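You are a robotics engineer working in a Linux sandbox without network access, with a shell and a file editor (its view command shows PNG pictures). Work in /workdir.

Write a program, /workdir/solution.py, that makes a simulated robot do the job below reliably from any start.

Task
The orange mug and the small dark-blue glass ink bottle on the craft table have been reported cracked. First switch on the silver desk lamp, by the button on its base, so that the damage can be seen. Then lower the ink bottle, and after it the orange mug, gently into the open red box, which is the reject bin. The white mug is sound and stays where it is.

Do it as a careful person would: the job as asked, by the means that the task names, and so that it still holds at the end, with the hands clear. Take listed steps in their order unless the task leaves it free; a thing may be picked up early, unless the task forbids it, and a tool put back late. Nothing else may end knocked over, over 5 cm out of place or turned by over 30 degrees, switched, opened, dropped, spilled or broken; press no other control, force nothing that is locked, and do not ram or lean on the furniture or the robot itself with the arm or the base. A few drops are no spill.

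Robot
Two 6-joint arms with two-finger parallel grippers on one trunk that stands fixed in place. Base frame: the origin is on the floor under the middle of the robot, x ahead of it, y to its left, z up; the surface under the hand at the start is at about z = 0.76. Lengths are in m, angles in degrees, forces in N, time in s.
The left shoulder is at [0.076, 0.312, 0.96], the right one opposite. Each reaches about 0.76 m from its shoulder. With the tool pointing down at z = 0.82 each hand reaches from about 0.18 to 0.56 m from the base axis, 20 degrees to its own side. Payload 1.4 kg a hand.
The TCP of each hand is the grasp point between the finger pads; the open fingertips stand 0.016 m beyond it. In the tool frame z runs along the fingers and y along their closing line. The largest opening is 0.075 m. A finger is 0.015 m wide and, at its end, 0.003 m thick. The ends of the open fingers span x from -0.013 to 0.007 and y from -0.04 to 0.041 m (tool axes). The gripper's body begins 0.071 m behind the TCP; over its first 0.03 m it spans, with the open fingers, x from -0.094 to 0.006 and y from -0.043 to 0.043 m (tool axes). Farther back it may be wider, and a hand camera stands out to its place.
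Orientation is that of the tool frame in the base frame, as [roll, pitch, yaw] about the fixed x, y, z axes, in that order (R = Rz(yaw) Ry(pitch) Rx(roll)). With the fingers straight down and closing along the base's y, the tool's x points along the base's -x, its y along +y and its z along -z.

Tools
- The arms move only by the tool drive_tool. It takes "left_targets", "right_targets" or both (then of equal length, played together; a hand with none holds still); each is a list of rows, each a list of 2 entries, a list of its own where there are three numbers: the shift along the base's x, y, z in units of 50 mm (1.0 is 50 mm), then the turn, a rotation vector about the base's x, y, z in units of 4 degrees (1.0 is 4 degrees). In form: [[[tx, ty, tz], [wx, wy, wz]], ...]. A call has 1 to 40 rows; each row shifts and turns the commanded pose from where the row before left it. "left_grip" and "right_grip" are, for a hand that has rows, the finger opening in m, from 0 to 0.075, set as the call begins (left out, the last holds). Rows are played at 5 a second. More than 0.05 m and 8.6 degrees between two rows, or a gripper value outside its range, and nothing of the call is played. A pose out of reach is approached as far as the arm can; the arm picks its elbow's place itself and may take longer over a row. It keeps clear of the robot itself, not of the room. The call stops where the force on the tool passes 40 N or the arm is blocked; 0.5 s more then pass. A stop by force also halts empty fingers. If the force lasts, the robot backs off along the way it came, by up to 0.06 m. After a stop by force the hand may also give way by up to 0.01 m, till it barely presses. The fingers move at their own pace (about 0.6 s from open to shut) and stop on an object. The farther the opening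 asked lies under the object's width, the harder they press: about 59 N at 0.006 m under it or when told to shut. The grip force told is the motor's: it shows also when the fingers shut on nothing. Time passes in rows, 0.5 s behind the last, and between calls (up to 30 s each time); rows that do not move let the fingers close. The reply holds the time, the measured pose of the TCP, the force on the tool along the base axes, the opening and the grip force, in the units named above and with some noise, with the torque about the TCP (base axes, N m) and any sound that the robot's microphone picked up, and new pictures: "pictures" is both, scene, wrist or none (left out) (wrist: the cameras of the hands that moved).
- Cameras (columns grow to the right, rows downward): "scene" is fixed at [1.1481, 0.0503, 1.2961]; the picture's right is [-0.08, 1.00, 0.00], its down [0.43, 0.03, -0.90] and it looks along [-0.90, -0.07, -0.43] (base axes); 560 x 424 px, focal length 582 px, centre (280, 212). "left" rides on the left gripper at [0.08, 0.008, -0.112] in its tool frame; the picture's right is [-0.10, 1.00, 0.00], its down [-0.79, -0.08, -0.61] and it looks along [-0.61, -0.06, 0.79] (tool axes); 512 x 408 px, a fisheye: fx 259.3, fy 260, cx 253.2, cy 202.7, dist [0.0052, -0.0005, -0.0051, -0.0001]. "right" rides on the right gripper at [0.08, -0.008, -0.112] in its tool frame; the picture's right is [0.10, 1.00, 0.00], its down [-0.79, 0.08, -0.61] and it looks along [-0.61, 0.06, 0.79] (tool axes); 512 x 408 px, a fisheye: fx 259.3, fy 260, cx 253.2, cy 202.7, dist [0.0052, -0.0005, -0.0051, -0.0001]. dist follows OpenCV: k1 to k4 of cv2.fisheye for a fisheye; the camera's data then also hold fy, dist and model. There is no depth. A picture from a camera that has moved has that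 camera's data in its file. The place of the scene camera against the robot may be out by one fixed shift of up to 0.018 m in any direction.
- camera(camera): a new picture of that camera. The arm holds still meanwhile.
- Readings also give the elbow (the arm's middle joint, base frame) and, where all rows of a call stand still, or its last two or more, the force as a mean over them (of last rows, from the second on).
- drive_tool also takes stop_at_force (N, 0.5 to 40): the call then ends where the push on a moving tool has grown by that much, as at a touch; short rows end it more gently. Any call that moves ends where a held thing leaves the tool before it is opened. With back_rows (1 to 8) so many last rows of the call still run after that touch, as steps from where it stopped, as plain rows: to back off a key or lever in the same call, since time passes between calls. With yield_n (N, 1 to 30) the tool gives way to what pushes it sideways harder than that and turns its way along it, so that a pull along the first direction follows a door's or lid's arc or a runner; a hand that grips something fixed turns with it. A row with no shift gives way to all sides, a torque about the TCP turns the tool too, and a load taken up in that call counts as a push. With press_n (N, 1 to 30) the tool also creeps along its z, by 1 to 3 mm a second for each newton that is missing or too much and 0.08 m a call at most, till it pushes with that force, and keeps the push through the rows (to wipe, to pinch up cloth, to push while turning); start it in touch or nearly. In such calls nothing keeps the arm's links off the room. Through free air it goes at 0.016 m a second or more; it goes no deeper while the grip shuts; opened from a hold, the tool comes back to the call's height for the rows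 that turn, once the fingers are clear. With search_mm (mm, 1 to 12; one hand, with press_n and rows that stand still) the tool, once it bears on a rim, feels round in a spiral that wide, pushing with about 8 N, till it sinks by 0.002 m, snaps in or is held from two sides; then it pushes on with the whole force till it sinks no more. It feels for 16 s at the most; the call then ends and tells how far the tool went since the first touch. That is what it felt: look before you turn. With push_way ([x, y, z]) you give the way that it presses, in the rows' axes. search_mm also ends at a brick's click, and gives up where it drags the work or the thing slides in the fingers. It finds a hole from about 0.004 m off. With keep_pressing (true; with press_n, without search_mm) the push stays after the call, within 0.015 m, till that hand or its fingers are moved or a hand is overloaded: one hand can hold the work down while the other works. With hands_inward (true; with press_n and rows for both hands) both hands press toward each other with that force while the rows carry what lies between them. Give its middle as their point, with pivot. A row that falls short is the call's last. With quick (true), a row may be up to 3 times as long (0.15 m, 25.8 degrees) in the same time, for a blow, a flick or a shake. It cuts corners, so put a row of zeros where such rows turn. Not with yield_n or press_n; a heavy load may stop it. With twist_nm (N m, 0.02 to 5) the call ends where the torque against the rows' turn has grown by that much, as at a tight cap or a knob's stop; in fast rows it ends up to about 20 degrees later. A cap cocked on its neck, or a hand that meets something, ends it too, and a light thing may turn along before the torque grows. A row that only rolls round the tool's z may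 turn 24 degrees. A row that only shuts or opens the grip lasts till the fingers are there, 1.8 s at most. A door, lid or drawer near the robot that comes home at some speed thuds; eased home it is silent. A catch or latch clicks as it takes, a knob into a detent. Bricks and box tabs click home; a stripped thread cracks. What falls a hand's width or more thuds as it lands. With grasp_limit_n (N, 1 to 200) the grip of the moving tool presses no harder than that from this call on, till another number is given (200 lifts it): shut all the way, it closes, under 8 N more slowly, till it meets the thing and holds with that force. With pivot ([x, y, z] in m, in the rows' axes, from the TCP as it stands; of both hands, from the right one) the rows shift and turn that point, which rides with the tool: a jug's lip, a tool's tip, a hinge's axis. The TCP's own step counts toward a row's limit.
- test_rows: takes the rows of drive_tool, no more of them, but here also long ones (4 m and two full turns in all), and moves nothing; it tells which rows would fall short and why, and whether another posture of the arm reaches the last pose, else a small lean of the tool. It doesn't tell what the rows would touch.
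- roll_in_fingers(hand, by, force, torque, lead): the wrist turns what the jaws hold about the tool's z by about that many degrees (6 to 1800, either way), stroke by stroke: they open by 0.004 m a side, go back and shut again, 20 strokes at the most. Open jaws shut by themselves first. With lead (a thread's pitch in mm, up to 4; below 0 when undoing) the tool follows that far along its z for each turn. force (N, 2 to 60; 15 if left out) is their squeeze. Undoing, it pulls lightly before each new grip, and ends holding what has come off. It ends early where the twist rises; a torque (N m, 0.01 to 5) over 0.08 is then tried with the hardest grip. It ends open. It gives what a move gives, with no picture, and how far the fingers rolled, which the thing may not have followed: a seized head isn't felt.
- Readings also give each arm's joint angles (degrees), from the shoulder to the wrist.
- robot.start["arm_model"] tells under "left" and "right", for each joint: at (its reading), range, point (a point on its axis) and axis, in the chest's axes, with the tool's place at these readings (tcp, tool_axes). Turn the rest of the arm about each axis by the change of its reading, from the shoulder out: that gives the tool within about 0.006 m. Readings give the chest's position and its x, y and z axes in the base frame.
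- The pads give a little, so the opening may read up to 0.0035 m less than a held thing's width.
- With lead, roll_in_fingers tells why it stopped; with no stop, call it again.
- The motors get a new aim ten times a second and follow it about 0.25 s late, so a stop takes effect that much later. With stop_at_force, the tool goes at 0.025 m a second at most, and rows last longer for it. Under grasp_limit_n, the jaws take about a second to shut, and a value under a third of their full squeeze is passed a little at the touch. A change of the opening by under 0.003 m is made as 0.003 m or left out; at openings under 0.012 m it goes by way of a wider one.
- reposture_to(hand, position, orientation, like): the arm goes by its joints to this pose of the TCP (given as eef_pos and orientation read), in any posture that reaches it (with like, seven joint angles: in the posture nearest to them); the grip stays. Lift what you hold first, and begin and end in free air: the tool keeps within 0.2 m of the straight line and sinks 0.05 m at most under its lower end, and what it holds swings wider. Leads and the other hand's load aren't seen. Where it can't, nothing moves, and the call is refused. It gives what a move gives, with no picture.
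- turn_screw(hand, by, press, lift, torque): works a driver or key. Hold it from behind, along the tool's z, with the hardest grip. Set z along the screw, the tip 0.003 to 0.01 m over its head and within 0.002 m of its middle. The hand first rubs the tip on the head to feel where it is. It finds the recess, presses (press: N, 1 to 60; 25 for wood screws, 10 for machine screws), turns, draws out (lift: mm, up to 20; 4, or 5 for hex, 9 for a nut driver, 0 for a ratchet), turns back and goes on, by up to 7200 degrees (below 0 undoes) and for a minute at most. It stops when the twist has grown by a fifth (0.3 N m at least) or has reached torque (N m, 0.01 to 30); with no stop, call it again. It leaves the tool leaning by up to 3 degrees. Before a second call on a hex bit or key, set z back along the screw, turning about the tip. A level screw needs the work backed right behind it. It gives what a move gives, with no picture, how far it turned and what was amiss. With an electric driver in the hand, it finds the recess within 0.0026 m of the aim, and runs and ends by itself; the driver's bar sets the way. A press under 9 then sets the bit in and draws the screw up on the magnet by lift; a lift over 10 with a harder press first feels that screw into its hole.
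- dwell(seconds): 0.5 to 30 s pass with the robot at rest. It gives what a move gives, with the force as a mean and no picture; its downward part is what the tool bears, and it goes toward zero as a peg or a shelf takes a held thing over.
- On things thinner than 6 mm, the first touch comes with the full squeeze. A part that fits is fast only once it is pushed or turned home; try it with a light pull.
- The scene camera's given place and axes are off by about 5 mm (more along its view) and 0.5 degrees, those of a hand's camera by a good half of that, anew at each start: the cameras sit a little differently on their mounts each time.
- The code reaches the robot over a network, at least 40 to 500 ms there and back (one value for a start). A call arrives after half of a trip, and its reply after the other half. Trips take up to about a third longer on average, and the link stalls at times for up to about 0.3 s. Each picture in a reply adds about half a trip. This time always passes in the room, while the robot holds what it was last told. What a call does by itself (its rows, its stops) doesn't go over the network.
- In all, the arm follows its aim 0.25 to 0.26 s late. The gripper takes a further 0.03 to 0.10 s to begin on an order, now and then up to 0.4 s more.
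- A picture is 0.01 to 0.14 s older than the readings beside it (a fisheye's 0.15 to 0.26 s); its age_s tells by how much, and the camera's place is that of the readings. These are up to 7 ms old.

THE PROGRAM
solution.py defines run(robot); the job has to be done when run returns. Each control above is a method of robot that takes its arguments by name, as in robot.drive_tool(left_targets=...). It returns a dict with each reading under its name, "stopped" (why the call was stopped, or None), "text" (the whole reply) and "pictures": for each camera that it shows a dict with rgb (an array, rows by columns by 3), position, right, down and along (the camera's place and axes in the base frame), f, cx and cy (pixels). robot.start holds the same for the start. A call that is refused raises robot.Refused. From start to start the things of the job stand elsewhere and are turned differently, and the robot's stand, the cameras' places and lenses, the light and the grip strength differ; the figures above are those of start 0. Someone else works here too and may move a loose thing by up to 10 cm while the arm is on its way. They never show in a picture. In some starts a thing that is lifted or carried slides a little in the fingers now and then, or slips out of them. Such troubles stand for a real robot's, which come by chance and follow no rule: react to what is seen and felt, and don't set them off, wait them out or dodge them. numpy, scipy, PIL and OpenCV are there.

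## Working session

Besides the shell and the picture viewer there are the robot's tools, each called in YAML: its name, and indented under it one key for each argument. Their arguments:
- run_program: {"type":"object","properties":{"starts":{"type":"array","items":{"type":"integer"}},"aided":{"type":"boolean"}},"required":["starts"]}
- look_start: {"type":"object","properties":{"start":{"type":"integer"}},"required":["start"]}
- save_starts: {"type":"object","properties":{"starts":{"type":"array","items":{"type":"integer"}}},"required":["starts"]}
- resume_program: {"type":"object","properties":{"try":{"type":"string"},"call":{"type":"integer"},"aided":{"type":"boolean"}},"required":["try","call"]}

Start 0 reads:
clock: 0.0
left_eef_pos: [0.2517, 0.4716, 1.0285]
left_orientation: [179.3, -0.2, -179.8]
left_force: [0.8, -0.2, 0.2]
left_wrist_torque: [0.02, 0.03, -0.02]
left_finger_gap: 0.075
left_grasp_force: 0.1
left_joint angles: [-35.7, 4.8, 0.0, 88.5, 86.4, 90.7, -35.5]
left_elbow: [0.094, 0.3251, 1.223]
right_eef_pos: [0.3952, -0.3003, 0.8844]
right_orientation: [-179.6, -0.5, -179.6]
right_force: [0.4, 0.1, 0.0]
right_wrist_torque: [0.04, 0.01, 0.01]
right_finger_gap: 0.075
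right_grasp_force: 0.2
right_joint angles: [0.2, 26.9, 0.0, 93.3, 60.4, 90.4, -0.2]
right_elbow: [0.1993, -0.3, 1.195]
chest position: [-0.0001, 0.0, 0.96]
chest axes: [[1.0, 0.0, 0.0], [0.0, 1.0, 0.0], [0.0, 0.0, 1.0]]
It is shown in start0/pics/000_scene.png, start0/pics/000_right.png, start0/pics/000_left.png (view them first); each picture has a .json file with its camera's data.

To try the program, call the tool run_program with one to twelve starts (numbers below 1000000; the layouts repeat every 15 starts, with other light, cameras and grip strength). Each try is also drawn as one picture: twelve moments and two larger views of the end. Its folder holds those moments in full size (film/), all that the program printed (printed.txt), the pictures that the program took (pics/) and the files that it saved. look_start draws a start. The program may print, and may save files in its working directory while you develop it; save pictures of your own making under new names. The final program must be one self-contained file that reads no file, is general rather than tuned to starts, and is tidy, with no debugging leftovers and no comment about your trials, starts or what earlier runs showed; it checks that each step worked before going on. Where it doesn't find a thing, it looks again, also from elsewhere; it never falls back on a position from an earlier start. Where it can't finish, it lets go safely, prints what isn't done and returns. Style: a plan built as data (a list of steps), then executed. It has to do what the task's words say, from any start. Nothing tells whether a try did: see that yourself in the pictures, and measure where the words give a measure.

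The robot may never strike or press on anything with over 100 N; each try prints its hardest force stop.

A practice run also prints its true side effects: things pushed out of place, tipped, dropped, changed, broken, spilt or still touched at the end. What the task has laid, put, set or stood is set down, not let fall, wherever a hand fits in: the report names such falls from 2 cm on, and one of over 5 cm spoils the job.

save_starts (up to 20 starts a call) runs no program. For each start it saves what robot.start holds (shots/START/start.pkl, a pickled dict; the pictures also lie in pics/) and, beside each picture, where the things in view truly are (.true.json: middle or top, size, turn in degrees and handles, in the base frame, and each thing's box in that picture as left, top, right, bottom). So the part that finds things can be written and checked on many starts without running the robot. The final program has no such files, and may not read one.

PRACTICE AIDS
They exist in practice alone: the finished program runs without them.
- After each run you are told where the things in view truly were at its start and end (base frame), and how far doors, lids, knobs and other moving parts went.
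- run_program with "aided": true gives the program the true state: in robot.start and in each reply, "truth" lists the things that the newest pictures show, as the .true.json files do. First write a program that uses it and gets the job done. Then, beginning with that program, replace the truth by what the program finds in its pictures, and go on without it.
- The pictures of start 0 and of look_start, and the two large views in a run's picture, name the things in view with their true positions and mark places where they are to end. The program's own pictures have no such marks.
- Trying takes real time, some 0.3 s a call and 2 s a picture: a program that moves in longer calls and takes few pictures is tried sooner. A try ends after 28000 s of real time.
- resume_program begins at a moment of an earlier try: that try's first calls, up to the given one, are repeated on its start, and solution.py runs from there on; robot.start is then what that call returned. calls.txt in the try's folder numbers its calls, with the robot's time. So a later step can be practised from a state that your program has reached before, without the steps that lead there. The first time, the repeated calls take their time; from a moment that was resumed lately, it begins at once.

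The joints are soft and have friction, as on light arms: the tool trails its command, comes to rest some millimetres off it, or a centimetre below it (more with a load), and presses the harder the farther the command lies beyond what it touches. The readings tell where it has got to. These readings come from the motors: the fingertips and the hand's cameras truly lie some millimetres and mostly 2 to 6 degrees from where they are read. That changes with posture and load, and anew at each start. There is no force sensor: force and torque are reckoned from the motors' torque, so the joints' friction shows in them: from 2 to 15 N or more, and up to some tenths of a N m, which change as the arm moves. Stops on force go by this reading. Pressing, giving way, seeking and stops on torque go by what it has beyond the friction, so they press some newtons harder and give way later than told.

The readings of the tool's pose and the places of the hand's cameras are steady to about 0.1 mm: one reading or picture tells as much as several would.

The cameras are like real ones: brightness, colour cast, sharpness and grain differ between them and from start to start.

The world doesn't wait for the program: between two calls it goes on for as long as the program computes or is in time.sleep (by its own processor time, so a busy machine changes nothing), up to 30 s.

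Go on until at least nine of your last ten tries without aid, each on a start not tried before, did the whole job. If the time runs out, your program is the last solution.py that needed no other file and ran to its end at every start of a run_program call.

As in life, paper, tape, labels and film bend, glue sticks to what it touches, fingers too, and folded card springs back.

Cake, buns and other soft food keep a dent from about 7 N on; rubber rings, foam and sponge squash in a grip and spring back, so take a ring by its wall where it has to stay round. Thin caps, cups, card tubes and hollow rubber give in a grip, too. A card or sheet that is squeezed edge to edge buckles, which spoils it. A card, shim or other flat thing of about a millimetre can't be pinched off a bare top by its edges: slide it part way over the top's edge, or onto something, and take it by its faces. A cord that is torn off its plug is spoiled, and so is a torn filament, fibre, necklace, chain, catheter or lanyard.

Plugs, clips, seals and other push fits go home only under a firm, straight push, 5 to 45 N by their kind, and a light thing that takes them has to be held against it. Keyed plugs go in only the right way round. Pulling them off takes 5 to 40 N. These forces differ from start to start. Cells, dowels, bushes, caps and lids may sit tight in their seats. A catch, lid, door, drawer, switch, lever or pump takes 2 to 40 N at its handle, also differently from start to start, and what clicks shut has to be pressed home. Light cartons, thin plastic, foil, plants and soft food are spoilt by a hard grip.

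```bash
cd /workdir; ls -laR . | head -50; cat start0/pics/*.json; nproc; free -g; python3 -c "import cv2, scipy, numpy; print(cv2.__version__, scipy.__version__, numpy.__version__)"; pip list 2>/dev/null
```

```text
.:
total 16
drwxr-xr-x  4 agent agent 4096 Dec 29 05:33 .
drwxr-xr-x 22 root  root  4096 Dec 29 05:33 ..
drwxr-xr-x  2 agent agent 4096 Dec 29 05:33 pics
drwxr-xr-x  3 agent agent 4096 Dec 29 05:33 start0

./pics:
total 8
drwxr-xr-x 2 agent agent 4096 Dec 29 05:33 .
drwxr-xr-x 4 agent agent 4096 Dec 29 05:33 ..

./start0:
total 12
drwxr-xr-x 3 agent agent 4096 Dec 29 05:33 .
drwxr-xr-x 4 agent agent 4096 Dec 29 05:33 ..
drwxr-xr-x 2 agent agent 4096 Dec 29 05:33 pics

./start0/pics:
total 988
drwxr-xr-x 2 agent agent   4096 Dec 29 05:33 .
drwxr-xr-x 3 agent agent   4096 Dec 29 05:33 ..
-rw-r--r-- 1 agent agent    275 Jan  1  1970 000_left.json
-rw-r--r-- 1 agent agent 309746 Jan  1  1970 000_left.png
-rw-r--r-- 1 agent agent    277 Jan  1  1970 000_right.json
-rw-r--r-- 1 agent agent 338388 Jan  1  1970 000_right.png
-rw-r--r-- 1 agent agent    198 Jan  1  1970 000_scene.json
-rw-r--r-- 1 agent agent 338995 Jan  1  1970 000_scene.png
{"position": [0.1719, 0.478, 1.1412], "right": [0.0951, 0.9954, 0.0128], "down": [0.7894, -0.0832, 0.6083], "along": [0.6065, -0.0477, -0.7937], "f": 259.3, "cx": 253.2, "cy": 202.7, "fy": 260.0, "dist": [0.0052, -0.0005, -0.0051, -0.0001], "model": "fisheye", "age_s": 0.21}{"position": [0.3159, -0.3087, 0.9971], "right": [-0.104, 0.9946, -0.0058], "down": [0.7922, 0.0863, 0.6042], "along": [0.6014, 0.0583, -0.7968], "f": 259.3, "cx": 253.2, "cy": 202.7, "fy": 260.0, "dist": [0.0052, -0.0005, -0.0051, -0.0001], "model": "fisheye", "age_s": 0.222}{"position": [1.1481, 0.0503, 1.2961], "right": [-0.0801, 0.9968, 0.0], "down": [0.4289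, 0.0345, -0.9027], "along": [-0.8998, -0.0723, -0.4303], "f": 582.5, "cx": 280.0, "cy": 212.0, "age_s": 0.069}2
               total        used        free      shared  buff/cache   available
Mem:               3           0           3           0           0           3
Swap:              0           0           0
4.12.0 1.16.1 2.3.5
```

View /workdir/start0/pics/000_scene.png

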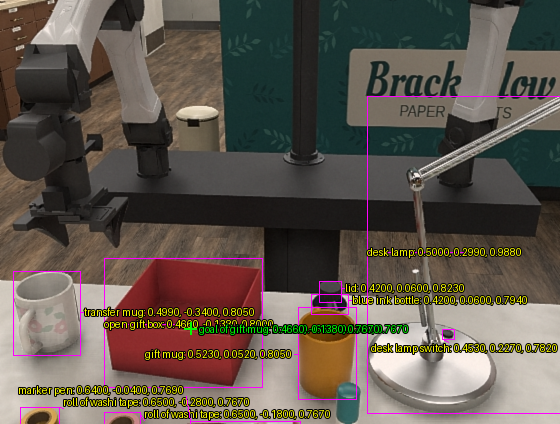

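View /workdir/start0/pics/000_right.png

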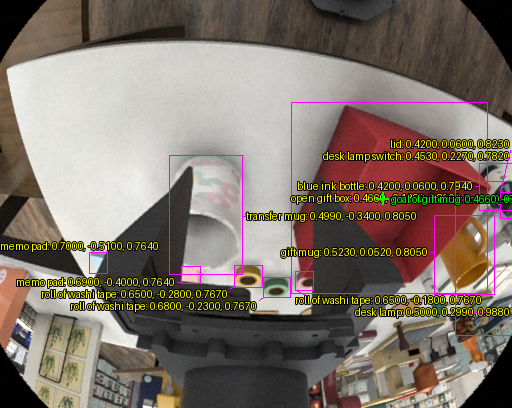

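View /workdir/start0/pics/000_left.png

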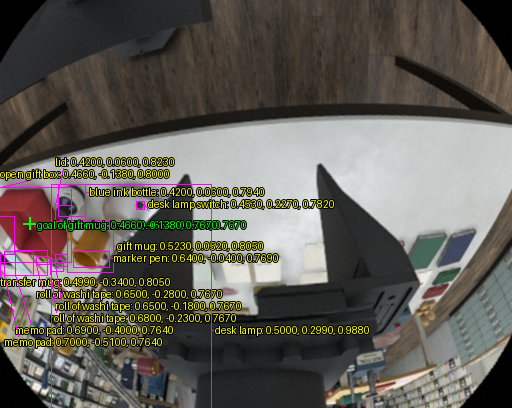

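save_starts:
  starts: [0,1,2,3,4,5,6,7,8,9,10,11,12,13,14,15,16,17,18,19]

```text
shots/0: start.pkl, pics/000_scene.true.json, pics/000_right.true.json, pics/000_left.true.json
shots/1: start.pkl, pics/000_scene.true.json, pics/000_right.true.json, pics/000_left.true.json
shots/2: start.pkl, pics/000_scene.true.json, pics/000_right.true.json, pics/000_left.true.json
shots/3: start.pkl, pics/000_scene.true.json, pics/000_right.true.json, pics/000_left.true.json
shots/4: start.pkl, pics/000_scene.true.json, pics/000_right.true.json, pics/000_left.true.json
shots/5: start.pkl, pics/000_scene.true.json, pics/000_right.true.json, pics/000_left.true.json
shots/6: start.pkl, pics/000_scene.true.json, pics/000_right.true.json, pics/000_left.true.json
shots/7: start.pkl, pics/000_scene.true.json, pics/000_right.true.json, pics/000_left.true.json
start 8: the simulator could not run this start; take another
shots/9: start.pkl, pics/000_scene.true.json, pics/000_right.true.json, pics/000_left.true.json
shots/10: start.pkl, pics/000_scene.true.json, pics/000_right.true.json, pics/000_left.true.json
shots/11: start.pkl, pics/000_scene.true.json, pics/000_right.true.json, pics/000_left.true.json
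shots/12: start.pkl, pics/000_scene.true.json, pics/000_right.true.json, pics/000_left.true.json
shots/13: start.pkl, pics/000_scene.true.json, pics/000_right.true.json, pics/000_left.true.json
shots/14: start.pkl, pics/000_scene.true.json, pics/000_right.true.json, pics/000_left.true.json
shots/15: start.pkl, pics/000_scene.true.json, pics/000_right.true.json, pics/000_left.true.json
shots/16: start.pkl, pics/000_scene.true.json, pics/000_right.true.json, pics/000_left.true.json
shots/17: start.pkl, pics/000_scene.true.json, pics/000_right.true.json, pics/000_left.true.json
shots/18: start.pkl, pics/000_scene.true.json, pics/000_right.true.json, pics/000_left.true.json
shots/19: start.pkl, pics/000_scene.true.json, pics/000_right.true.json, pics/000_left.true.json
```

```bash
cd /workdir; ls shots/0 shots/0/pics; cat shots/0/pics/000_scene.true.json; echo; python3 -c "
import pickle
d=pickle.load(open('shots/0/start.pkl','rb'))
for k,v in d.items():
    if k=='pictures':
        for c,p in v.items(): print(c,{a:(b if a!='rgb' else b.shape) for a,b in p.items()})
    else: print(k,':',v)
"
```

```text
shots/0:
pics
start.pkl

shots/0/pics:
000_left.json
000_left.png
000_left.true.json
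000_right.json
000_right.png
000_right.true.json
000_scene.json
000_scene.png
000_scene.true.json
{"time_s": 0.0, "things": [{"name": "desk lamp switch", "centre": [0.453, 0.227, 0.782], "handles": [[0.453, 0.227, 0.785]], "moves": "slides", "axis": [0.0, 0.0, -1.0], "now": -0.0, "shut_open": [0.0, 0.002], "box": [442, 329, 454, 339]}, {"name": "blue ink bottle", "centre": [0.42, 0.06, 0.794], "size": [0.052, 0.052, 0.068], "yaw": -90.0, "tilt": 0, "foot_top_z": [0.76, 0.828], "box": [311, 294, 348, 314]}, {"name": "open gift box", "centre": [0.466, -0.138, 0.8], "size": [0.17, 0.17, 0.08], "yaw": 173.0, "tilt": 0, "foot_top_z": [0.76, 0.84], "box": [104, 258, 262, 387]}, {"name": "gift mug", "centre": [0.523, 0.052, 0.805], "size": [0.109, 0.07, 0.09], "yaw": -167.0, "tilt": 0, "foot_top_z": [0.76, 0.85], "handles": [[0.477, 0.041, 0.811]], "box": [298, 307, 356, 399]}, {"name": "transfer mug", "centre": [0.499, -0.34, 0.805], "size": [0.115, 0.076, 0.09], "yaw": 0.0, "tilt": 0, "foot_top_z": [0.76, 0.85], "handles": [[0.549, -0.34, 0.811]], "box": [13, 271, 80, 355]}, {"name": "roll of washi tape", "centre": [0.65, -0.28, 0.767], "size": [0.042, 0.042, 0.015], "yaw": -90.0, "tilt": 0, "foot_top_z": [0.76, 0.775], "box": [20, 407, 59, 424]}, {"name": "roll of washi tape", "centre": [0.65, -0.18, 0.767], "size": [0.042, 0.042, 0.015], "yaw": -90.0, "tilt": 0, "foot_top_z": [0.76, 0.775], "box": [104, 412, 140, 424]}, {"name": "roll of washi tape", "centre": [0.68, -0.23, 0.767], "size": [0.042, 0.042, 0.015], "yaw": -90.0, "tilt": 0, "foot_top_z": [0.76, 0.775]}, {"name": "memo pad", "centre": [0.69, -0.4, 0.764], "size": [0.08, 0.12, 0.009], "yaw": -91.0, "tilt": 0, "foot_top_z": [0.76, 0.769]}, {"name": "lid", "centre": [0.42, 0.06, 0.823], "size": [0.032, 0.032, 0.016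], "yaw": -90.0, "tilt": 0, "foot_top_z": [0.815, 0.831], "box": [319, 281, 341, 302]}, {"name": "desk lamp", "centre": [0.5, 0.299, 0.988], "size": [0.17, 0.374, 0.456], "yaw": -180.0, "tilt": 0, "foot_top_z": [0.76, 1.216], "box": [367, 96, 560, 413]}, {"name": "marker pen", "centre": [0.64, -0.04, 0.769], "size": [0.135, 0.02, 0.018], "yaw": -82.0, "tilt": 0, "foot_top_z": [0.76, 0.778], "box": [190, 421, 300, 424]}, {"name": "memo pad", "centre": [0.7, -0.51, 0.764], "size": [0.08, 0.12, 0.009], "yaw": -94.0, "tilt": 0, "foot_top_z": [0.76, 0.769]}]}
stopped : None
text : clock: 0.0
left_eef_pos: [0.2517, 0.4716, 1.0285]
left_orientation: [179.3, -0.2, -179.8]
left_force: [0.8, -0.2, 0.2]
left_wrist_torque: [0.02, 0.03, -0.02]
left_finger_gap: 0.075
left_grasp_force: 0.1
left_joint angles: [-35.7, 4.8, 0.0, 88.5, 86.4, 90.7, -35.5]
left_elbow: [0.094, 0.3251, 1.223]
right_eef_pos: [0.3952, -0.3003, 0.8844]
right_orientation: [-179.6, -0.5, -179.6]
right_force: [0.4, 0.1, 0.0]
right_wrist_torque: [0.04, 0.01, 0.01]
right_finger_gap: 0.075
right_grasp_force: 0.2
right_joint angles: [0.2, 26.9, 0.0, 93.3, 60.4, 90.4, -0.2]
right_elbow: [0.1993, -0.3, 1.195]
chest position: [-0.0001, 0.0, 0.96]
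chest axes: [[1.0, 0.0, 0.0], [0.0, 1.0, 0.0], [0.0, 0.0, 1.0]]
clock : 0.0
left_eef_pos : [0.2517, 0.4716, 1.0285]
left_orientation : [179.3, -0.2, -179.8]
left_force : [0.8, -0.2, 0.2]
left_wrist_torque : [0.02, 0.03, -0.02]
left_finger_gap : 0.075
left_grasp_force : 0.1
left_joint angles : [-35.7, 4.8, 0.0, 88.5, 86.4, 90.7, -35.5]
left_elbow : [0.094, 0.3251, 1.223]
right_eef_pos : [0.3952, -0.3003, 0.8844]
right_orientation : [-179.6, -0.5, -179.6]
right_force : [0.4, 0.1, 0.0]
right_wrist_torque : [0.04, 0.01, 0.01]
right_finger_gap : 0.075
right_grasp_force : 0.2
right_joint angles : [0.2, 26.9, 0.0, 93.3, 60.4, 90.4, -0.2]
right_elbow : [0.1993, -0.3, 1.195]
chest position : [-0.0001, 0.0, 0.96]
chest axes : [[1.0, 0.0, 0.0], [0.0, 1.0, 0.0], [0.0, 0.0, 1.0]]
scene {'position': array([1.1481, 0.0503, 1.2961]), 'right': array([-0.0801,  0.9968,  0.    ]), 'down': array([ 0.4289,  0.0345, -0.9027]), 'along': array([-0.8998, -0.0723, -0.4303]), 'f': 582.5, 'cx': 280.0, 'cy': 212.0, 'age_s': 0.069, 'rgb': (424, 560, 3)}
right {'position': array([ 0.3159, -0.3087,  0.9971]), 'right': array([-0.104 ,  0.9946, -0.0058]), 'down': array([0.7922, 0.0863, 0.6042]), 'along': array([ 0.6014,  0.0583, -0.7968]), 'f': 259.3, 'cx': 253.2, 'cy': 202.7, 'fy': 260.0, 'dist': array([ 0.0052, -0.0005, -0.0051, -0.0001]), 'model': 'fisheye', 'age_s': 0.222, 'rgb': (408, 512, 3)}
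left {'position': array([0.1719, 0.478 , 1.1412]), 'right': array([0.0951, 0.9954, 0.0128]), 'down': array([ 0.7894, -0.0832,  0.6083]), 'along': array([ 0.6065, -0.0477, -0.7937]), 'f': 259.3, 'cx': 253.2, 'cy': 202.7, 'fy': 260.0, 'dist': array([ 0.0052, -0.0005, -0.0051, -0.0001]), 'model': 'fisheye', 'age_s': 0.21, 'rgb': (408, 512, 3)}
arm_model : {'left': {'at': [-35.66, 4.84, 0.0, 88.48, 86.41, 90.73, -35.49], 'range': [[-148.0, 173.0], [-88.0, 118.0], [0.0, 0.0], [2.0, 175.0], [-88.0, 88.0], [2.0, 178.0], [-118.0, 118.0]], 'point': [[0.06, 0.3, -0.0409], [0.0763, 0.3116, 0.0], [0.0763, 0.3116, 0.0], [0.0944, 0.3246, 0.2631], [0.2959, 0.4692, 0.3088], [0.3283, 0.4925, 0.235], [0.296, 0.4699, 0.1995]], 'axis': [[0.0, 0.0, -1.0], [-0.583, 0.8125, 0.0], [0.0, 0.0, 0.0], [-0.583, 0.8125, 0.0], [-0.583, 0.8125, 0.0], [0.8125, 0.5829, 0.0046], [0.0037, -0.013, 0.9999]], 'slides': [False, False, False, False, False, False, False], 'tcp': [0.2516, 0.4715, 0.0686], 'tool_axes': [[-1.0, -0.003, 0.0036], [-0.0029, 0.9999, 0.0131], [-0.0037, 0.013, -0.9999]]}, 'right': {'at': [0.19, 26.88, 0.0, 93.3, 60.36, 90.4, -0.23], 'range': [[-148.0, 173.0], [-88.0, 118.0], [0.0, 0.0], [2.0, 175.0], [-88.0, 88.0], [2.0, 178.0], [-118.0, 118.0]], 'point': [[0.06, -0.3, -0.0409], [0.08, -0.2999, 0.0], [0.08, -0.2999, 0.0], [0.1994, -0.2995, 0.2355], [0.4413, -0.2987, 0.1642], [0.4801, -0.2986, 0.0898], [0.4403, -0.299, 0.0549]], 'axis': [[0.0, 0.0, 1.0], [-0.0034, 1.0, 0.0], [0.0, 0.0, 0.0], [-0.0034, 1.0, 0.0], [-0.0034, 1.0, 0.0], [-1.0, -0.0034, 0.0093], [-0.0093, -0.007, -0.9999]], 'slides': [False, False, False, False, False, False, False], 'tcp': [0.3951, -0.3002, -0.0757], 'tool_axes': [[-0.9999, -0.0073, 0.0093], [-0.0074, 0.9999, -0.007], [-0.0093, -0.007, -0.9999]]}}
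```

```bash
cd /workdir; mkdir -p dev; cat > dev/mont.py <<'E'
import pickle,sys,cv2,numpy as np,os
ss=[s for s in range(20) if os.path.exists(f'shots/{s}/start.pkl')]
for cam in ['scene','left','right']:
  ims=[]
  for s in ss:
    d=pickle.load(open(f'shots/{s}/start.pkl','rb'))
    im=np.ascontiguousarray(d['pictures'][cam]['rgb'][:,:,::-1])
    cv2.putText(im,str(s),(5,25),0,0.9,(0,255,255),2)
    ims.append(im)
  for k in range(0,len(ims),9):
    g=ims[k:k+9]
    while len(g)<9: g.append(np.zeros_like(ims[0]))
    cv2.imwrite(f'dev/m_{cam}_{k//9}.png',np.vstack([np.hstack(g[i:i+3]) for i in (0,3,6)]))
E
python3 dev/mont.py
```

```text
(no output)
```

View /workdir/dev/m_scene_0.png

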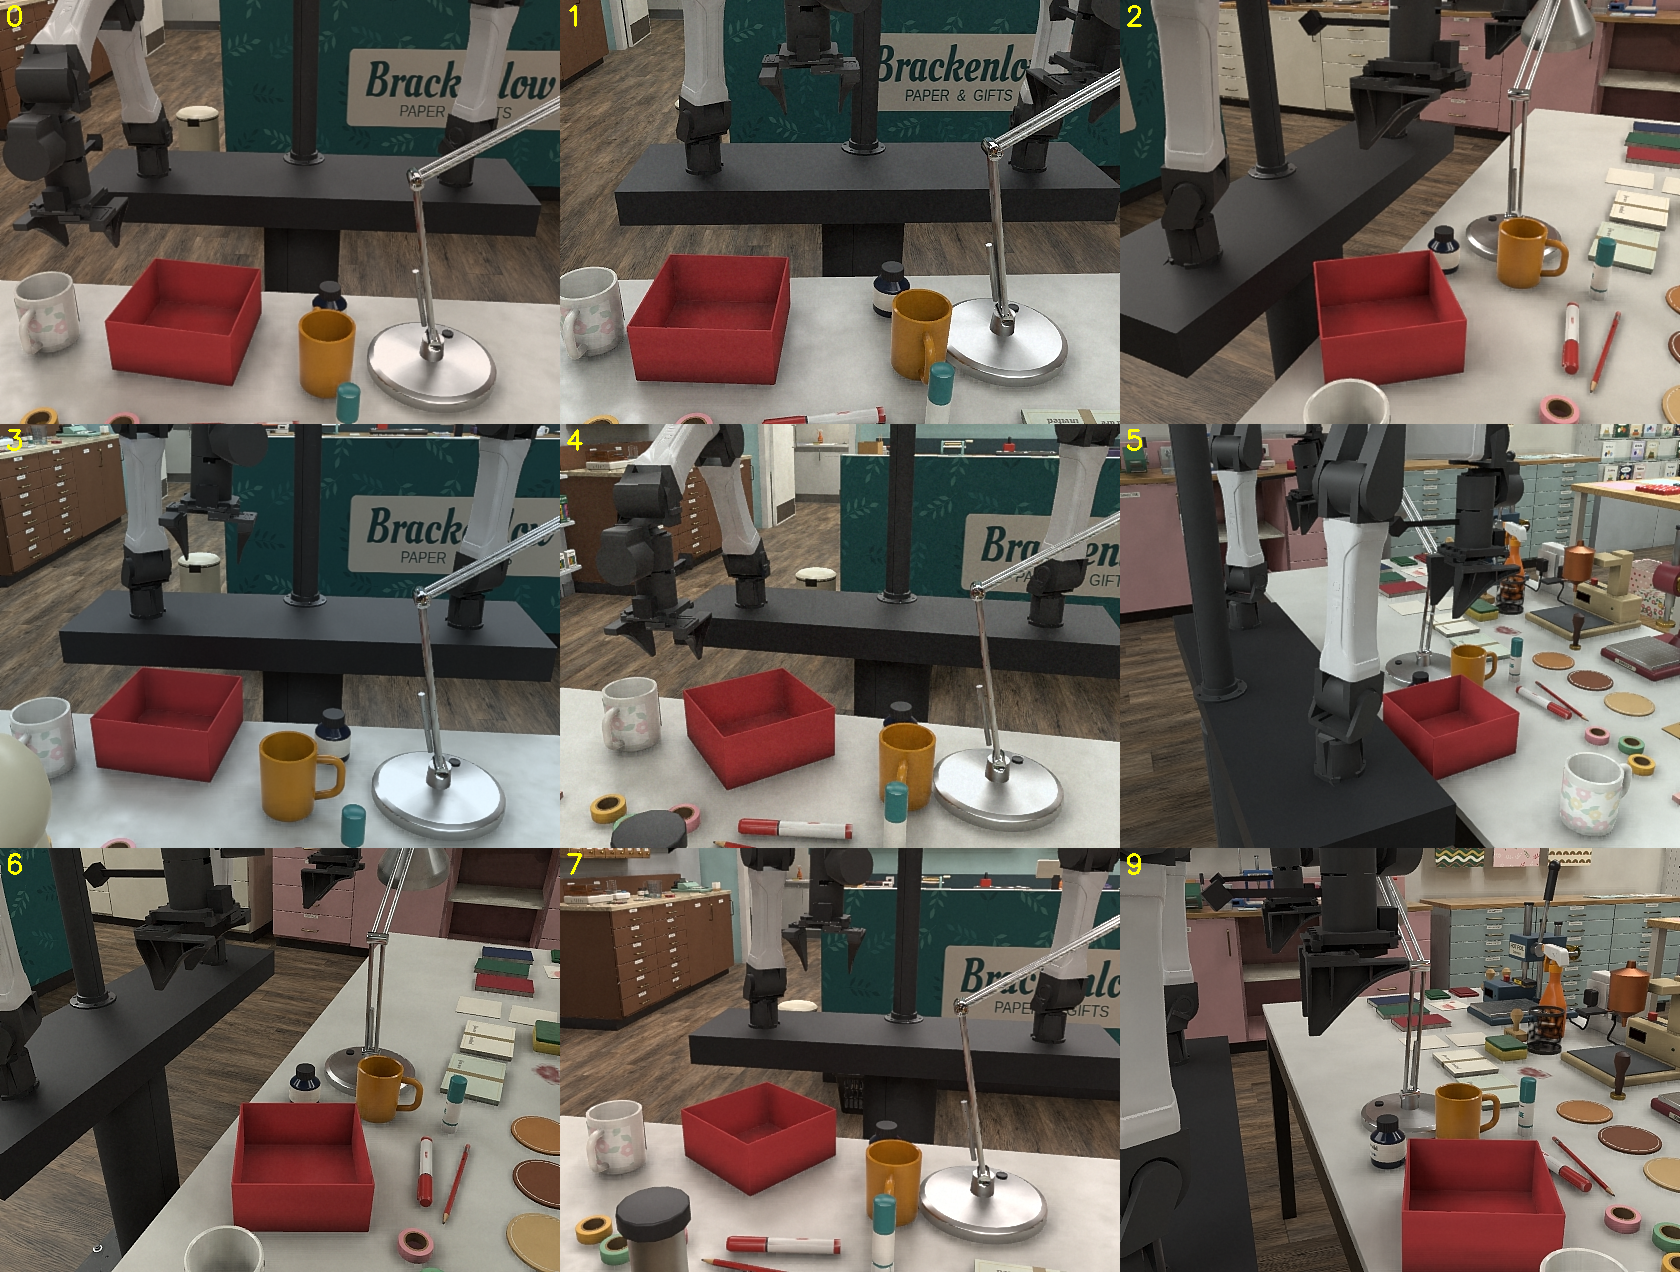

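View /workdir/dev/m_scene_1.png

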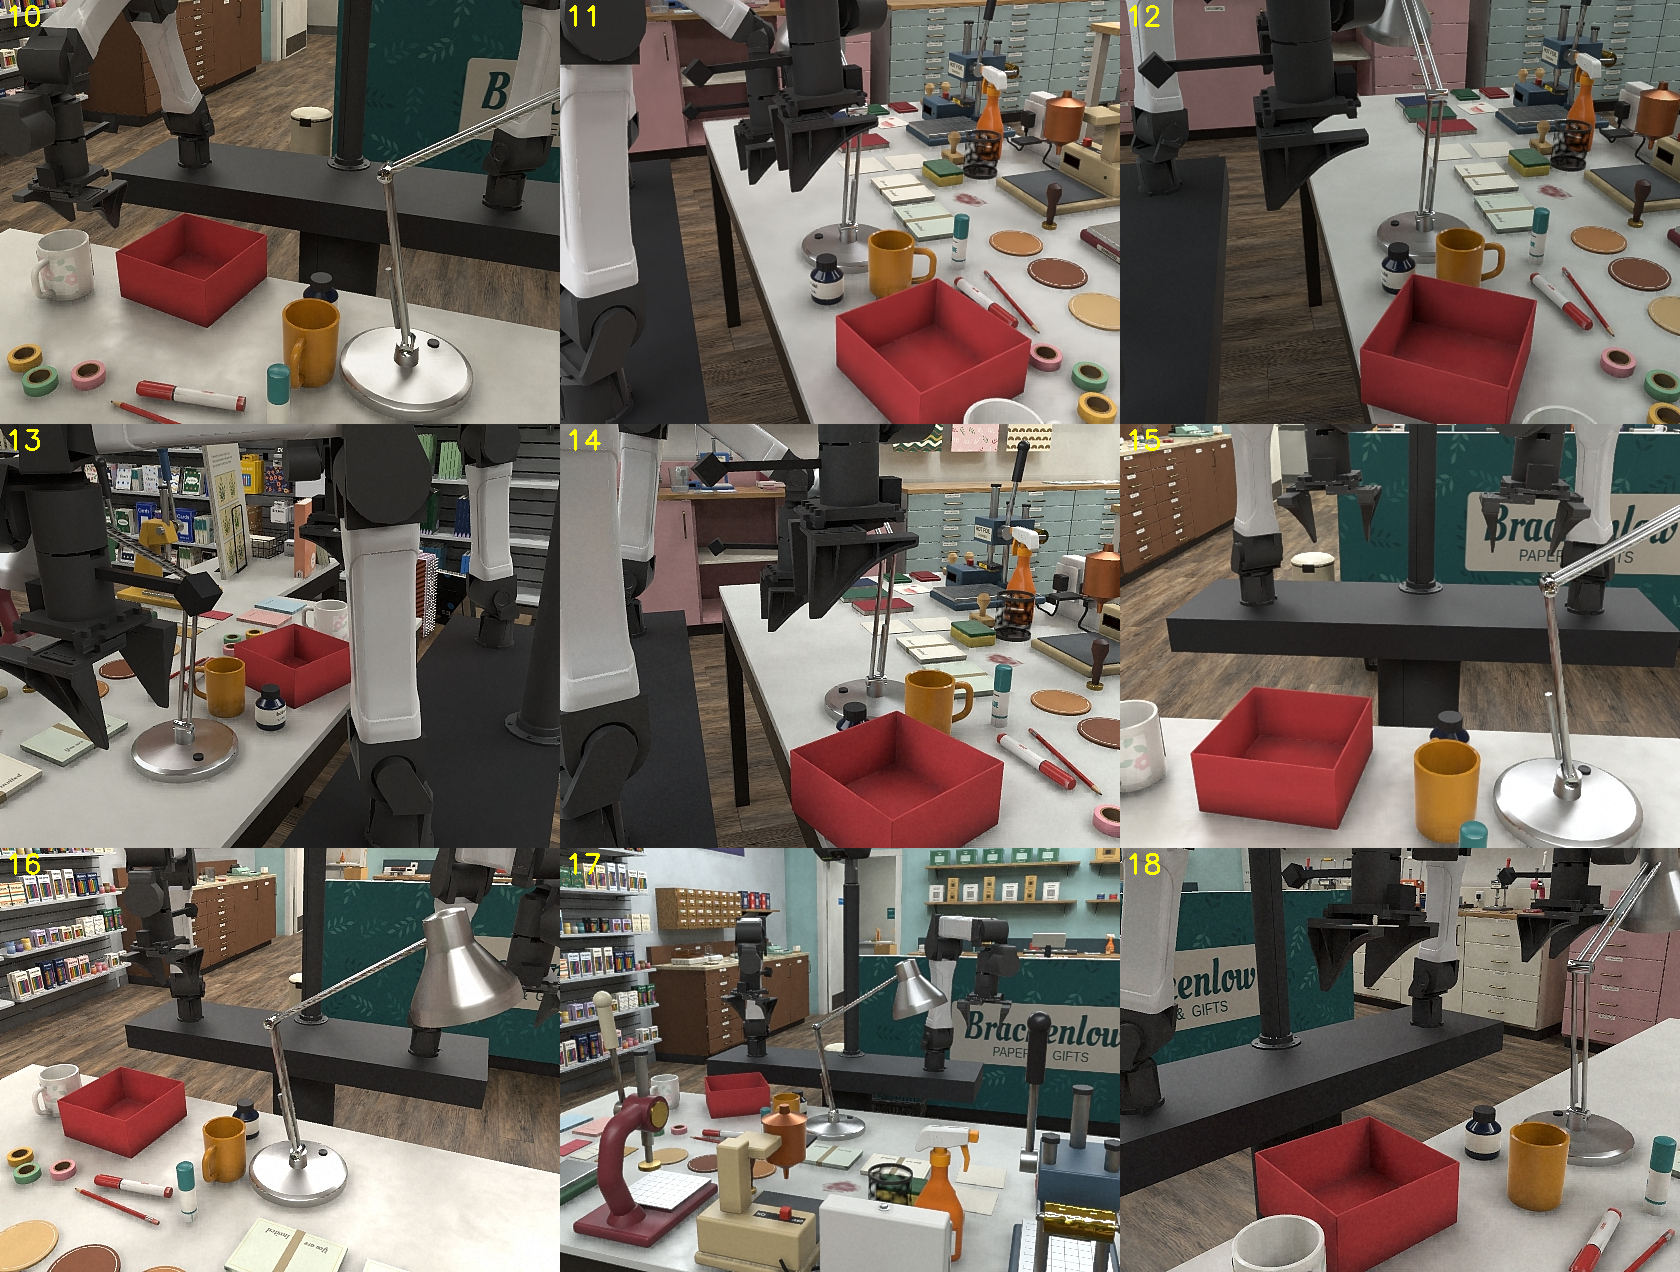

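```bash
cd /workdir; cat > dev/tab.py <<'E'
import json,os,pickle,sys
for s in (map(int,sys.argv[1:]) if len(sys.argv)>1 else range(20)):
    if not os.path.exists(f'shots/{s}'): continue
    T={}
    for c in ['scene','left','right']:
        for t in json.load(open(f'shots/{s}/pics/000_{c}.true.json'))['things']:
            T[(t['name'],tuple(t['centre']))]=t
    d=pickle.load(open(f'shots/{s}/start.pkl','rb'))
    print('==',s,'L',d['left_eef_pos'],'R',d['right_eef_pos'],'cam',d['pictures']['scene']['position'],d['pictures']['scene']['f'], d['chest position'])
    for k,t in sorted(T.items()):
        if t['name'] in('memo pad','roll of washi tape','lid','marker pen'): continue
        print('   ',t['name'],t['centre'],t.get('size'),t.get('yaw'),t.get('handles',''))
E
python3 dev/tab.py
```

```text
== 0 L [0.2517, 0.4716, 1.0285] R [0.3952, -0.3003, 0.8844] cam [1.1481 0.0503 1.2961] 582.5 [-0.0001, 0.0, 0.96]
    blue ink bottle [0.42, 0.06, 0.794] [0.052, 0.052, 0.068] -90.0 
    desk lamp [0.5, 0.299, 0.988] [0.17, 0.374, 0.456] -180.0 
    desk lamp switch [0.453, 0.227, 0.782] None None [[0.453, 0.227, 0.785]]
    gift mug [0.523, 0.052, 0.805] [0.109, 0.07, 0.09] -167.0 [[0.477, 0.041, 0.811]]
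    open gift box [0.466, -0.138, 0.8] [0.17, 0.17, 0.08] 173.0 
    transfer mug [0.499, -0.34, 0.805] [0.115, 0.076, 0.09] 0.0 [[0.549, -0.34, 0.811]]
== 1 L [0.3012, 0.2434, 1.0316] R [0.2517, -0.1014, 1.031] cam [ 1.0653 -0.0983  1.2642] 582.5 [-0.0001, -0.0001, 0.9599]
    blue ink bottle [0.37, 0.01, 0.794] [0.052, 0.052, 0.068] -90.0 
    desk lamp [0.45, 0.249, 0.988] [0.17, 0.374, 0.456] 180.0 
    desk lamp switch [0.403, 0.177, 0.782] None None [[0.403, 0.177, 0.785]]
    gift mug [0.509, 0.03, 0.805] [0.109, 0.07, 0.09] 0.0 [[0.556, 0.03, 0.811]]
    glue stick [0.61, 0.03, 0.808] [0.025, 0.024, 0.097] -90.0 
    invitation box [0.635, 0.2, 0.766] [0.14, 0.1, 0.012] -93.0 
    open gift box [0.432, -0.226, 0.8] [0.17, 0.17, 0.08] 176.0 
    transfer mug [0.449, -0.39, 0.805] [0.115, 0.076, 0.09] 0.0 [[0.499, -0.39, 0.811]]
== 2 L [0.2374, 0.463, 1.035] R [0.2816, -0.1772, 1.0314] cam [ 0.5725 -0.7375  1.2316] 521.4 [0.0, -0.0001, 0.96]
    blue ink bottle [0.32, -0.04, 0.794] [0.052, 0.052, 0.068] -90.0 
    desk lamp [0.4, 0.199, 0.988] [0.17, 0.374, 0.456] 180.0 
    desk lamp switch [0.353, 0.127, 0.782] None None [[0.353, 0.127, 0.785]]
    gift mug [0.459, -0.02, 0.805] [0.109, 0.07, 0.09] 0.0 [[0.506, -0.02, 0.811]]
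    glue stick [0.56, -0.02, 0.808] [0.025, 0.024, 0.097] -90.0 
    open gift box [0.314, -0.239, 0.8] [0.17, 0.17, 0.08] -53.0 
    pencil [0.585, -0.14, 0.764] [0.172, 0.008, 0.008] -95.0 
    pulp coaster [0.57, 0.5, 0.761] [0.1, 0.1, 0.003] -90.0 
    transfer mug [0.399, -0.44, 0.805] [0.115, 0.076, 0.09] 0.0 [[0.449, -0.44, 0.811]]
== 3 L [0.2619, 0.4604, 1.0331] R [0.2441, -0.12, 1.0318] cam [1.1005 0.0539 1.2513] 582.5 [0.0001, 0.0001, 0.9599]
    blue ink bottle [0.37, 0.06, 0.794] [0.052, 0.052, 0.068] -90.0 
    desk lamp [0.45, 0.299, 0.988] [0.17, 0.374, 0.456] -180.0 
    desk lamp switch [0.403, 0.227, 0.782] None None [[0.403, 0.227, 0.785]]
    gift mug [0.488, 0.023, 0.805] [0.109, 0.07, 0.09] 89.0 [[0.489, 0.07, 0.811]]
    open gift box [0.354, -0.178, 0.8] [0.17, 0.17, 0.08] -7.0 
    transfer mug [0.449, -0.34, 0.805] [0.115, 0.076, 0.09] 0.0 [[0.499, -0.34, 0.811]]
== 4 L [0.2512, 0.4734, 1.0294] R [0.3973, -0.3024, 0.8846] cam [1.1955 0.1274 1.2318] 582.5 [0.0, 0.0, 0.9599]
    blue ink bottle [0.42, 0.06, 0.794] [0.052, 0.052, 0.068] -90.0 
    desk lamp [0.5, 0.299, 0.988] [0.17, 0.374, 0.456] -180.0 
    desk lamp switch [0.453, 0.227, 0.782] None None [[0.453, 0.227, 0.785]]
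    gift mug [0.559, 0.08, 0.805] [0.109, 0.07, 0.09] 0.0 [[0.606, 0.08, 0.811]]
    open gift box [0.455, -0.15, 0.8] [0.17, 0.17, 0.08] 43.0 
    pencil [0.685, -0.04, 0.764] [0.172, 0.008, 0.008] -95.0 
    transfer mug [0.499, -0.34, 0.805] [0.115, 0.076, 0.09] 0.0 [[0.549, -0.34, 0.811]]
    wooden gift tag [0.83, -0.3, 0.762] [0.052, 0.096, 0.004] -94.0 
== 5 L [0.2375, 0.4623, 1.0349] R [0.2758, -0.188, 1.0315] cam [-0.155  -0.9302  1.3325] 582.5 [-0.0001, -0.0001, 0.96]
    blue ink bottle [0.32, -0.04, 0.794] [0.052, 0.052, 0.068] -90.0 
    desk lamp [0.4, 0.199, 0.988] [0.17, 0.374, 0.456] 180.0 
    desk lamp switch [0.353, 0.127, 0.782] None None [[0.353, 0.127, 0.785]]
    gift mug [0.459, -0.02, 0.805] [0.109, 0.07, 0.09] 0.0 [[0.506, -0.02, 0.811]]
    glue stick [0.56, -0.02, 0.808] [0.025, 0.024, 0.097] -90.0 
    open gift box [0.304, -0.175, 0.8] [0.17, 0.17, 0.08] 3.0 
    pencil [0.585, -0.14, 0.764] [0.172, 0.008, 0.008] -95.0 
    pulp coaster [0.57, 0.5, 0.761] [0.1, 0.1, 0.003] -90.0 
    transfer mug [0.399, -0.44, 0.805] [0.115, 0.076, 0.09] 0.0 [[0.449, -0.44, 0.811]]
== 6 L [0.306, 0.3001, 1.0299] R [0.2769, -0.1846, 1.031] cam [ 0.6595 -0.7352  1.2797] 515.3 [0.0001, 0.0, 0.96]
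    blue ink bottle [0.42, -0.04, 0.794] [0.052, 0.052, 0.068] -90.0 
    desk lamp [0.5, 0.199, 0.988] [0.17, 0.374, 0.456] 180.0 
    desk lamp switch [0.453, 0.127, 0.782] None None [[0.453, 0.127, 0.785]]
    gift mug [0.559, -0.02, 0.805] [0.109, 0.07, 0.09] 0.0 [[0.606, -0.02, 0.811]]
    open gift box [0.482, -0.229, 0.8] [0.17, 0.17, 0.08] 112.0 
    transfer mug [0.499, -0.44, 0.805] [0.115, 0.076, 0.09] 0.0 [[0.549, -0.44, 0.811]]
== 7 L [0.2671, 0.4551, 1.0295] R [0.2487, -0.1145, 1.0314] cam [1.256  0.069  1.2136] 582.5 [-0.0001, -0.0001, 0.96]
    blue ink bottle [0.47, 0.01, 0.794] [0.052, 0.052, 0.068] -90.0 
    desk lamp [0.55, 0.249, 0.988] [0.17, 0.374, 0.456] 180.0 
    desk lamp switch [0.503, 0.177, 0.782] None None [[0.503, 0.177, 0.785]]
    gift mug [0.609, 0.03, 0.805] [0.109, 0.07, 0.09] 0.0 [[0.656, 0.03, 0.811]]
    open gift box [0.466, -0.188, 0.8] [0.17, 0.17, 0.08] -125.0 
== 9 L [0.2666, 0.4529, 1.0338] R [0.2476, -0.121, 1.0339] cam [ 0.154  -0.7322  1.198 ] 582.5 [-0.0001, -0.0001, 0.96]
    blue ink bottle [0.37, 0.01, 0.794] [0.052, 0.052, 0.068] -90.0 
    desk lamp [0.45, 0.249, 0.988] [0.17, 0.374, 0.456] 180.0 
    desk lamp switch [0.403, 0.177, 0.782] None None [[0.403, 0.177, 0.785]]
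    gift mug [0.509, 0.03, 0.805] [0.109, 0.07, 0.09] 0.0 [[0.556, 0.03, 0.811]]
    open gift box [0.423, -0.184, 0.8] [0.17, 0.17, 0.08] -21.0 
    transfer mug [0.449, -0.39, 0.805] [0.115, 0.076, 0.09] 0.0 [[0.499, -0.39, 0.811]]
== 10 L [0.2461, 0.4704, 1.0306] R [0.397, -0.3015, 0.8842] cam [1.0843 0.2462 1.2787] 582.5 [-0.0001, -0.0001, 0.96]
    blue ink bottle [0.37, 0.06, 0.794] [0.052, 0.052, 0.068] -90.0 
    desk lamp [0.45, 0.299, 0.988] [0.17, 0.374, 0.456] -180.0 
    desk lamp switch [0.403, 0.227, 0.782] None None [[0.403, 0.227, 0.785]]
    gift mug [0.509, 0.08, 0.805] [0.109, 0.07, 0.09] 0.0 [[0.556, 0.08, 0.811]]
    open gift box [0.351, -0.155, 0.8] [0.17, 0.17, 0.08] -10.0 
    pencil [0.635, -0.04, 0.764] [0.172, 0.008, 0.008] -95.0 
    transfer mug [0.449, -0.34, 0.805] [0.115, 0.076, 0.09] 0.0 [[0.499, -0.34, 0.811]]
    wooden gift tag [0.78, -0.37, 0.762] [0.052, 0.096, 0.004] -90.0 
    wooden gift tag [0.78, -0.3, 0.762] [0.052, 0.096, 0.004] -94.0 
== 11 L [0.2988, 0.2421, 0.8842] R [0.2918, -0.1603, 1.0306] cam [ 0.1627 -0.7895  1.2834] 582.5 [0.0001, 0.0001, 0.9601]
    blue ink bottle [0.37, -0.04, 0.794] [0.052, 0.052, 0.068] -90.0 
    desk lamp [0.45, 0.199, 0.988] [0.17, 0.374, 0.456] 180.0 
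    desk lamp switch [0.403, 0.127, 0.782] None None [[0.403, 0.127, 0.785]]
    gift mug [0.489, -0.059, 0.805] [0.109, 0.07, 0.09] -27.0 [[0.531, -0.08, 0.811]]
    glue stick [0.61, -0.02, 0.808] [0.025, 0.024, 0.097] -90.0 
    invitation box [0.635, 0.15, 0.766] [0.14, 0.1, 0.012] -93.0 
    invitation box [0.65, 0.32, 0.766] [0.14, 0.1, 0.012] -91.0 
    open gift box [0.438, -0.261, 0.8] [0.17, 0.17, 0.08] 105.0 
    pencil [0.635, -0.14, 0.764] [0.172, 0.008, 0.008] -95.0 
    pulp coaster [0.62, 0.5, 0.761] [0.1, 0.1, 0.003] -90.0 
    transfer mug [0.449, -0.44, 0.805] [0.115, 0.076, 0.09] 0.0 [[0.499, -0.44, 0.811]]
== 12 L [0.256, 0.4691, 1.0288] R [0.2467, -0.1147, 1.0315] cam [ 0.2407 -0.6792  1.283 ] 582.5 [-0.0001, -0.0001, 0.96]
    blue ink bottle [0.42, 0.06, 0.794] [0.052, 0.052, 0.068] -90.0 
    desk lamp [0.5, 0.299, 0.988] [0.17, 0.374, 0.456] -180.0 
    desk lamp switch [0.453, 0.227, 0.782] None None [[0.453, 0.227, 0.785]]
    gift mug [0.525, 0.028, 0.805] [0.109, 0.07, 0.09] -5.0 [[0.572, 0.024, 0.811]]
    open gift box [0.439, -0.145, 0.8] [0.17, 0.17, 0.08] 55.0 
    transfer mug [0.499, -0.34, 0.805] [0.115, 0.076, 0.09] 0.0 [[0.549, -0.34, 0.811]]
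== 13 L [0.2648, 0.4499, 1.0286] R [0.2512, -0.1087, 1.0316] cam [-0.0556  0.7787  1.2792] 582.5 [0.0001, -0.0001, 0.96]
    blue ink bottle [0.37, 0.01, 0.794] [0.052, 0.052, 0.068] -90.0 
    desk lamp [0.45, 0.249, 0.988] [0.17, 0.374, 0.456] 180.0 
    desk lamp switch [0.403, 0.177, 0.782] None None [[0.403, 0.177, 0.785]]
    gift mug [0.484, 0.004, 0.805] [0.109, 0.07, 0.09] 8.0 [[0.531, 0.011, 0.811]]
    glue stick [0.61, 0.03, 0.808] [0.025, 0.024, 0.097] -90.0 
    open gift box [0.411, -0.164, 0.8] [0.17, 0.17, 0.08] -109.0 
    transfer mug [0.449, -0.39, 0.805] [0.115, 0.076, 0.09] 0.0 [[0.499, -0.39, 0.811]]
== 14 L [0.3013, 0.2435, 0.8846] R [0.2777, -0.1807, 1.0307] cam [ 0.1478 -0.7324  1.1799] 582.5 [-0.0, -0.0, 0.96]
    blue ink bottle [0.37, -0.04, 0.794] [0.052, 0.052, 0.068] -90.0 
    desk lamp [0.45, 0.199, 0.988] [0.17, 0.374, 0.456] 180.0 
    desk lamp switch [0.403, 0.127, 0.782] None None [[0.403, 0.127, 0.785]]
    gift mug [0.509, -0.02, 0.805] [0.109, 0.07, 0.09] 0.0 [[0.556, -0.02, 0.811]]
    glue stick [0.61, -0.02, 0.808] [0.025, 0.024, 0.097] -90.0 
    invitation box [0.635, 0.15, 0.766] [0.14, 0.1, 0.012] -93.0 
    invitation box [0.65, 0.32, 0.766] [0.14, 0.1, 0.012] -91.0 
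    open gift box [0.368, -0.194, 0.8] [0.17, 0.17, 0.08] 112.0 
    pulp coaster [0.62, 0.5, 0.761] [0.1, 0.1, 0.003] -90.0 
    transfer mug [0.449, -0.44, 0.805] [0.115, 0.076, 0.09] 0.0 [[0.499, -0.44, 0.811]]
== 15 L [0.2942, 0.1537, 1.0304] R [0.2473, -0.1122, 1.0306] cam [1.0798 0.0463 1.2139] 582.5 [-0.0, -0.0, 0.9601]
    blue ink bottle [0.42, 0.06, 0.794] [0.052, 0.052, 0.068] -90.0 
    desk lamp [0.5, 0.299, 0.988] [0.17, 0.374, 0.456] -180.0 
    desk lamp switch [0.453, 0.227, 0.782] None None [[0.453, 0.227, 0.785]]
    gift mug [0.523, 0.052, 0.805] [0.109, 0.07, 0.09] -167.0 [[0.477, 0.041, 0.811]]
    glue stick [0.66, 0.08, 0.808] [0.025, 0.024, 0.097] -90.0 
    open gift box [0.466, -0.138, 0.8] [0.17, 0.17, 0.08] 173.0 
    transfer mug [0.499, -0.34, 0.805] [0.115, 0.076, 0.09] 0.0 [[0.549, -0.34, 0.811]]
== 16 L [0.27, 0.4481, 1.0284] R [0.2805, -0.1775, 1.0314] cam [1.0792 0.3758 1.2929] 479.6 [-0.0001, -0.0, 0.9599]
    blue ink bottle [0.37, 0.01, 0.794] [0.052, 0.052, 0.068] -90.0 
    desk lamp [0.45, 0.249, 0.988] [0.17, 0.374, 0.456] 180.0 
    desk lamp switch [0.403, 0.177, 0.782] None None [[0.403, 0.177, 0.785]]
    gift mug [0.509, 0.03, 0.805] [0.109, 0.07, 0.09] 0.0 [[0.556, 0.03, 0.811]]
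    glue stick [0.61, 0.03, 0.808] [0.025, 0.024, 0.097] -90.0 
    open gift box [0.432, -0.226, 0.8] [0.17, 0.17, 0.08] 176.0 
    transfer mug [0.449, -0.39, 0.805] [0.115, 0.076, 0.09] 0.0 [[0.499, -0.39, 0.811]]
== 17 L [0.2386, 0.4617, 1.0341] R [0.2846, -0.1728, 1.0314] cam [1.7804 0.5989 1.3217] 582.5 [0.0, 0.0, 0.96]
    blue ink bottle [0.32, -0.04, 0.794] [0.052, 0.052, 0.068] -90.0 
    desk lamp [0.4, 0.199, 0.988] [0.17, 0.374, 0.456] 180.0 
    desk lamp switch [0.353, 0.127, 0.782] None None [[0.353, 0.127, 0.785]]
    gift mug [0.459, -0.02, 0.805] [0.109, 0.07, 0.09] 0.0 [[0.506, -0.02, 0.811]]
    glue stick [0.56, -0.02, 0.808] [0.025, 0.024, 0.097] -90.0 
    open gift box [0.314, -0.239, 0.8] [0.17, 0.17, 0.08] -53.0 
    pencil [0.585, -0.14, 0.764] [0.172, 0.008, 0.008] -95.0 
    pulp coaster [0.57, 0.5, 0.761] [0.1, 0.1, 0.003] -90.0 
    transfer mug [0.399, -0.44, 0.805] [0.115, 0.076, 0.09] 0.0 [[0.449, -0.44, 0.811]]
== 18 L [0.3061, 0.2997, 1.0294] R [0.2567, -0.0943, 1.0302] cam [ 0.774  -0.571   1.1574] 561.8 [-0.0001, -0.0001, 0.9601]
    blue ink bottle [0.37, 0.06, 0.794] [0.052, 0.052, 0.068] -90.0 
    desk lamp [0.45, 0.299, 0.988] [0.17, 0.374, 0.456] 180.0 
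    desk lamp switch [0.403, 0.227, 0.782] None None [[0.403, 0.227, 0.785]]
    gift mug [0.488, 0.023, 0.805] [0.109, 0.07, 0.09] 89.0 [[0.489, 0.07, 0.811]]
    glue stick [0.61, 0.08, 0.808] [0.025, 0.024, 0.097] -90.0 
    invitation box [0.635, 0.25, 0.766] [0.14, 0.1, 0.012] -93.0 
    open gift box [0.354, -0.178, 0.8] [0.17, 0.17, 0.08] -7.0 
    transfer mug [0.449, -0.34, 0.805] [0.115, 0.076, 0.09] 0.0 [[0.499, -0.34, 0.811]]
== 19 L [0.29, 0.1682, 1.0312] R [0.2553, -0.0977, 1.0302] cam [1.3498 0.3292 1.4051] 582.5 [-0.0001, 0.0001, 0.9601]
    blue ink bottle [0.42, 0.06, 0.794] [0.052, 0.052, 0.068] -90.0 
    desk lamp [0.5, 0.299, 0.988] [0.17, 0.374, 0.456] 180.0 
    desk lamp switch [0.453, 0.227, 0.782] None None [[0.453, 0.227, 0.785]]
    gift mug [0.559, 0.08, 0.805] [0.109, 0.07, 0.09] 0.0 [[0.606, 0.08, 0.811]]
    glue stick [0.66, 0.08, 0.808] [0.025, 0.024, 0.097] -90.0 
    open gift box [0.455, -0.15, 0.8] [0.17, 0.17, 0.08] 43.0 
    transfer mug [0.499, -0.34, 0.805] [0.115, 0.076, 0.09] 0.0 [[0.549, -0.34, 0.811]]
```

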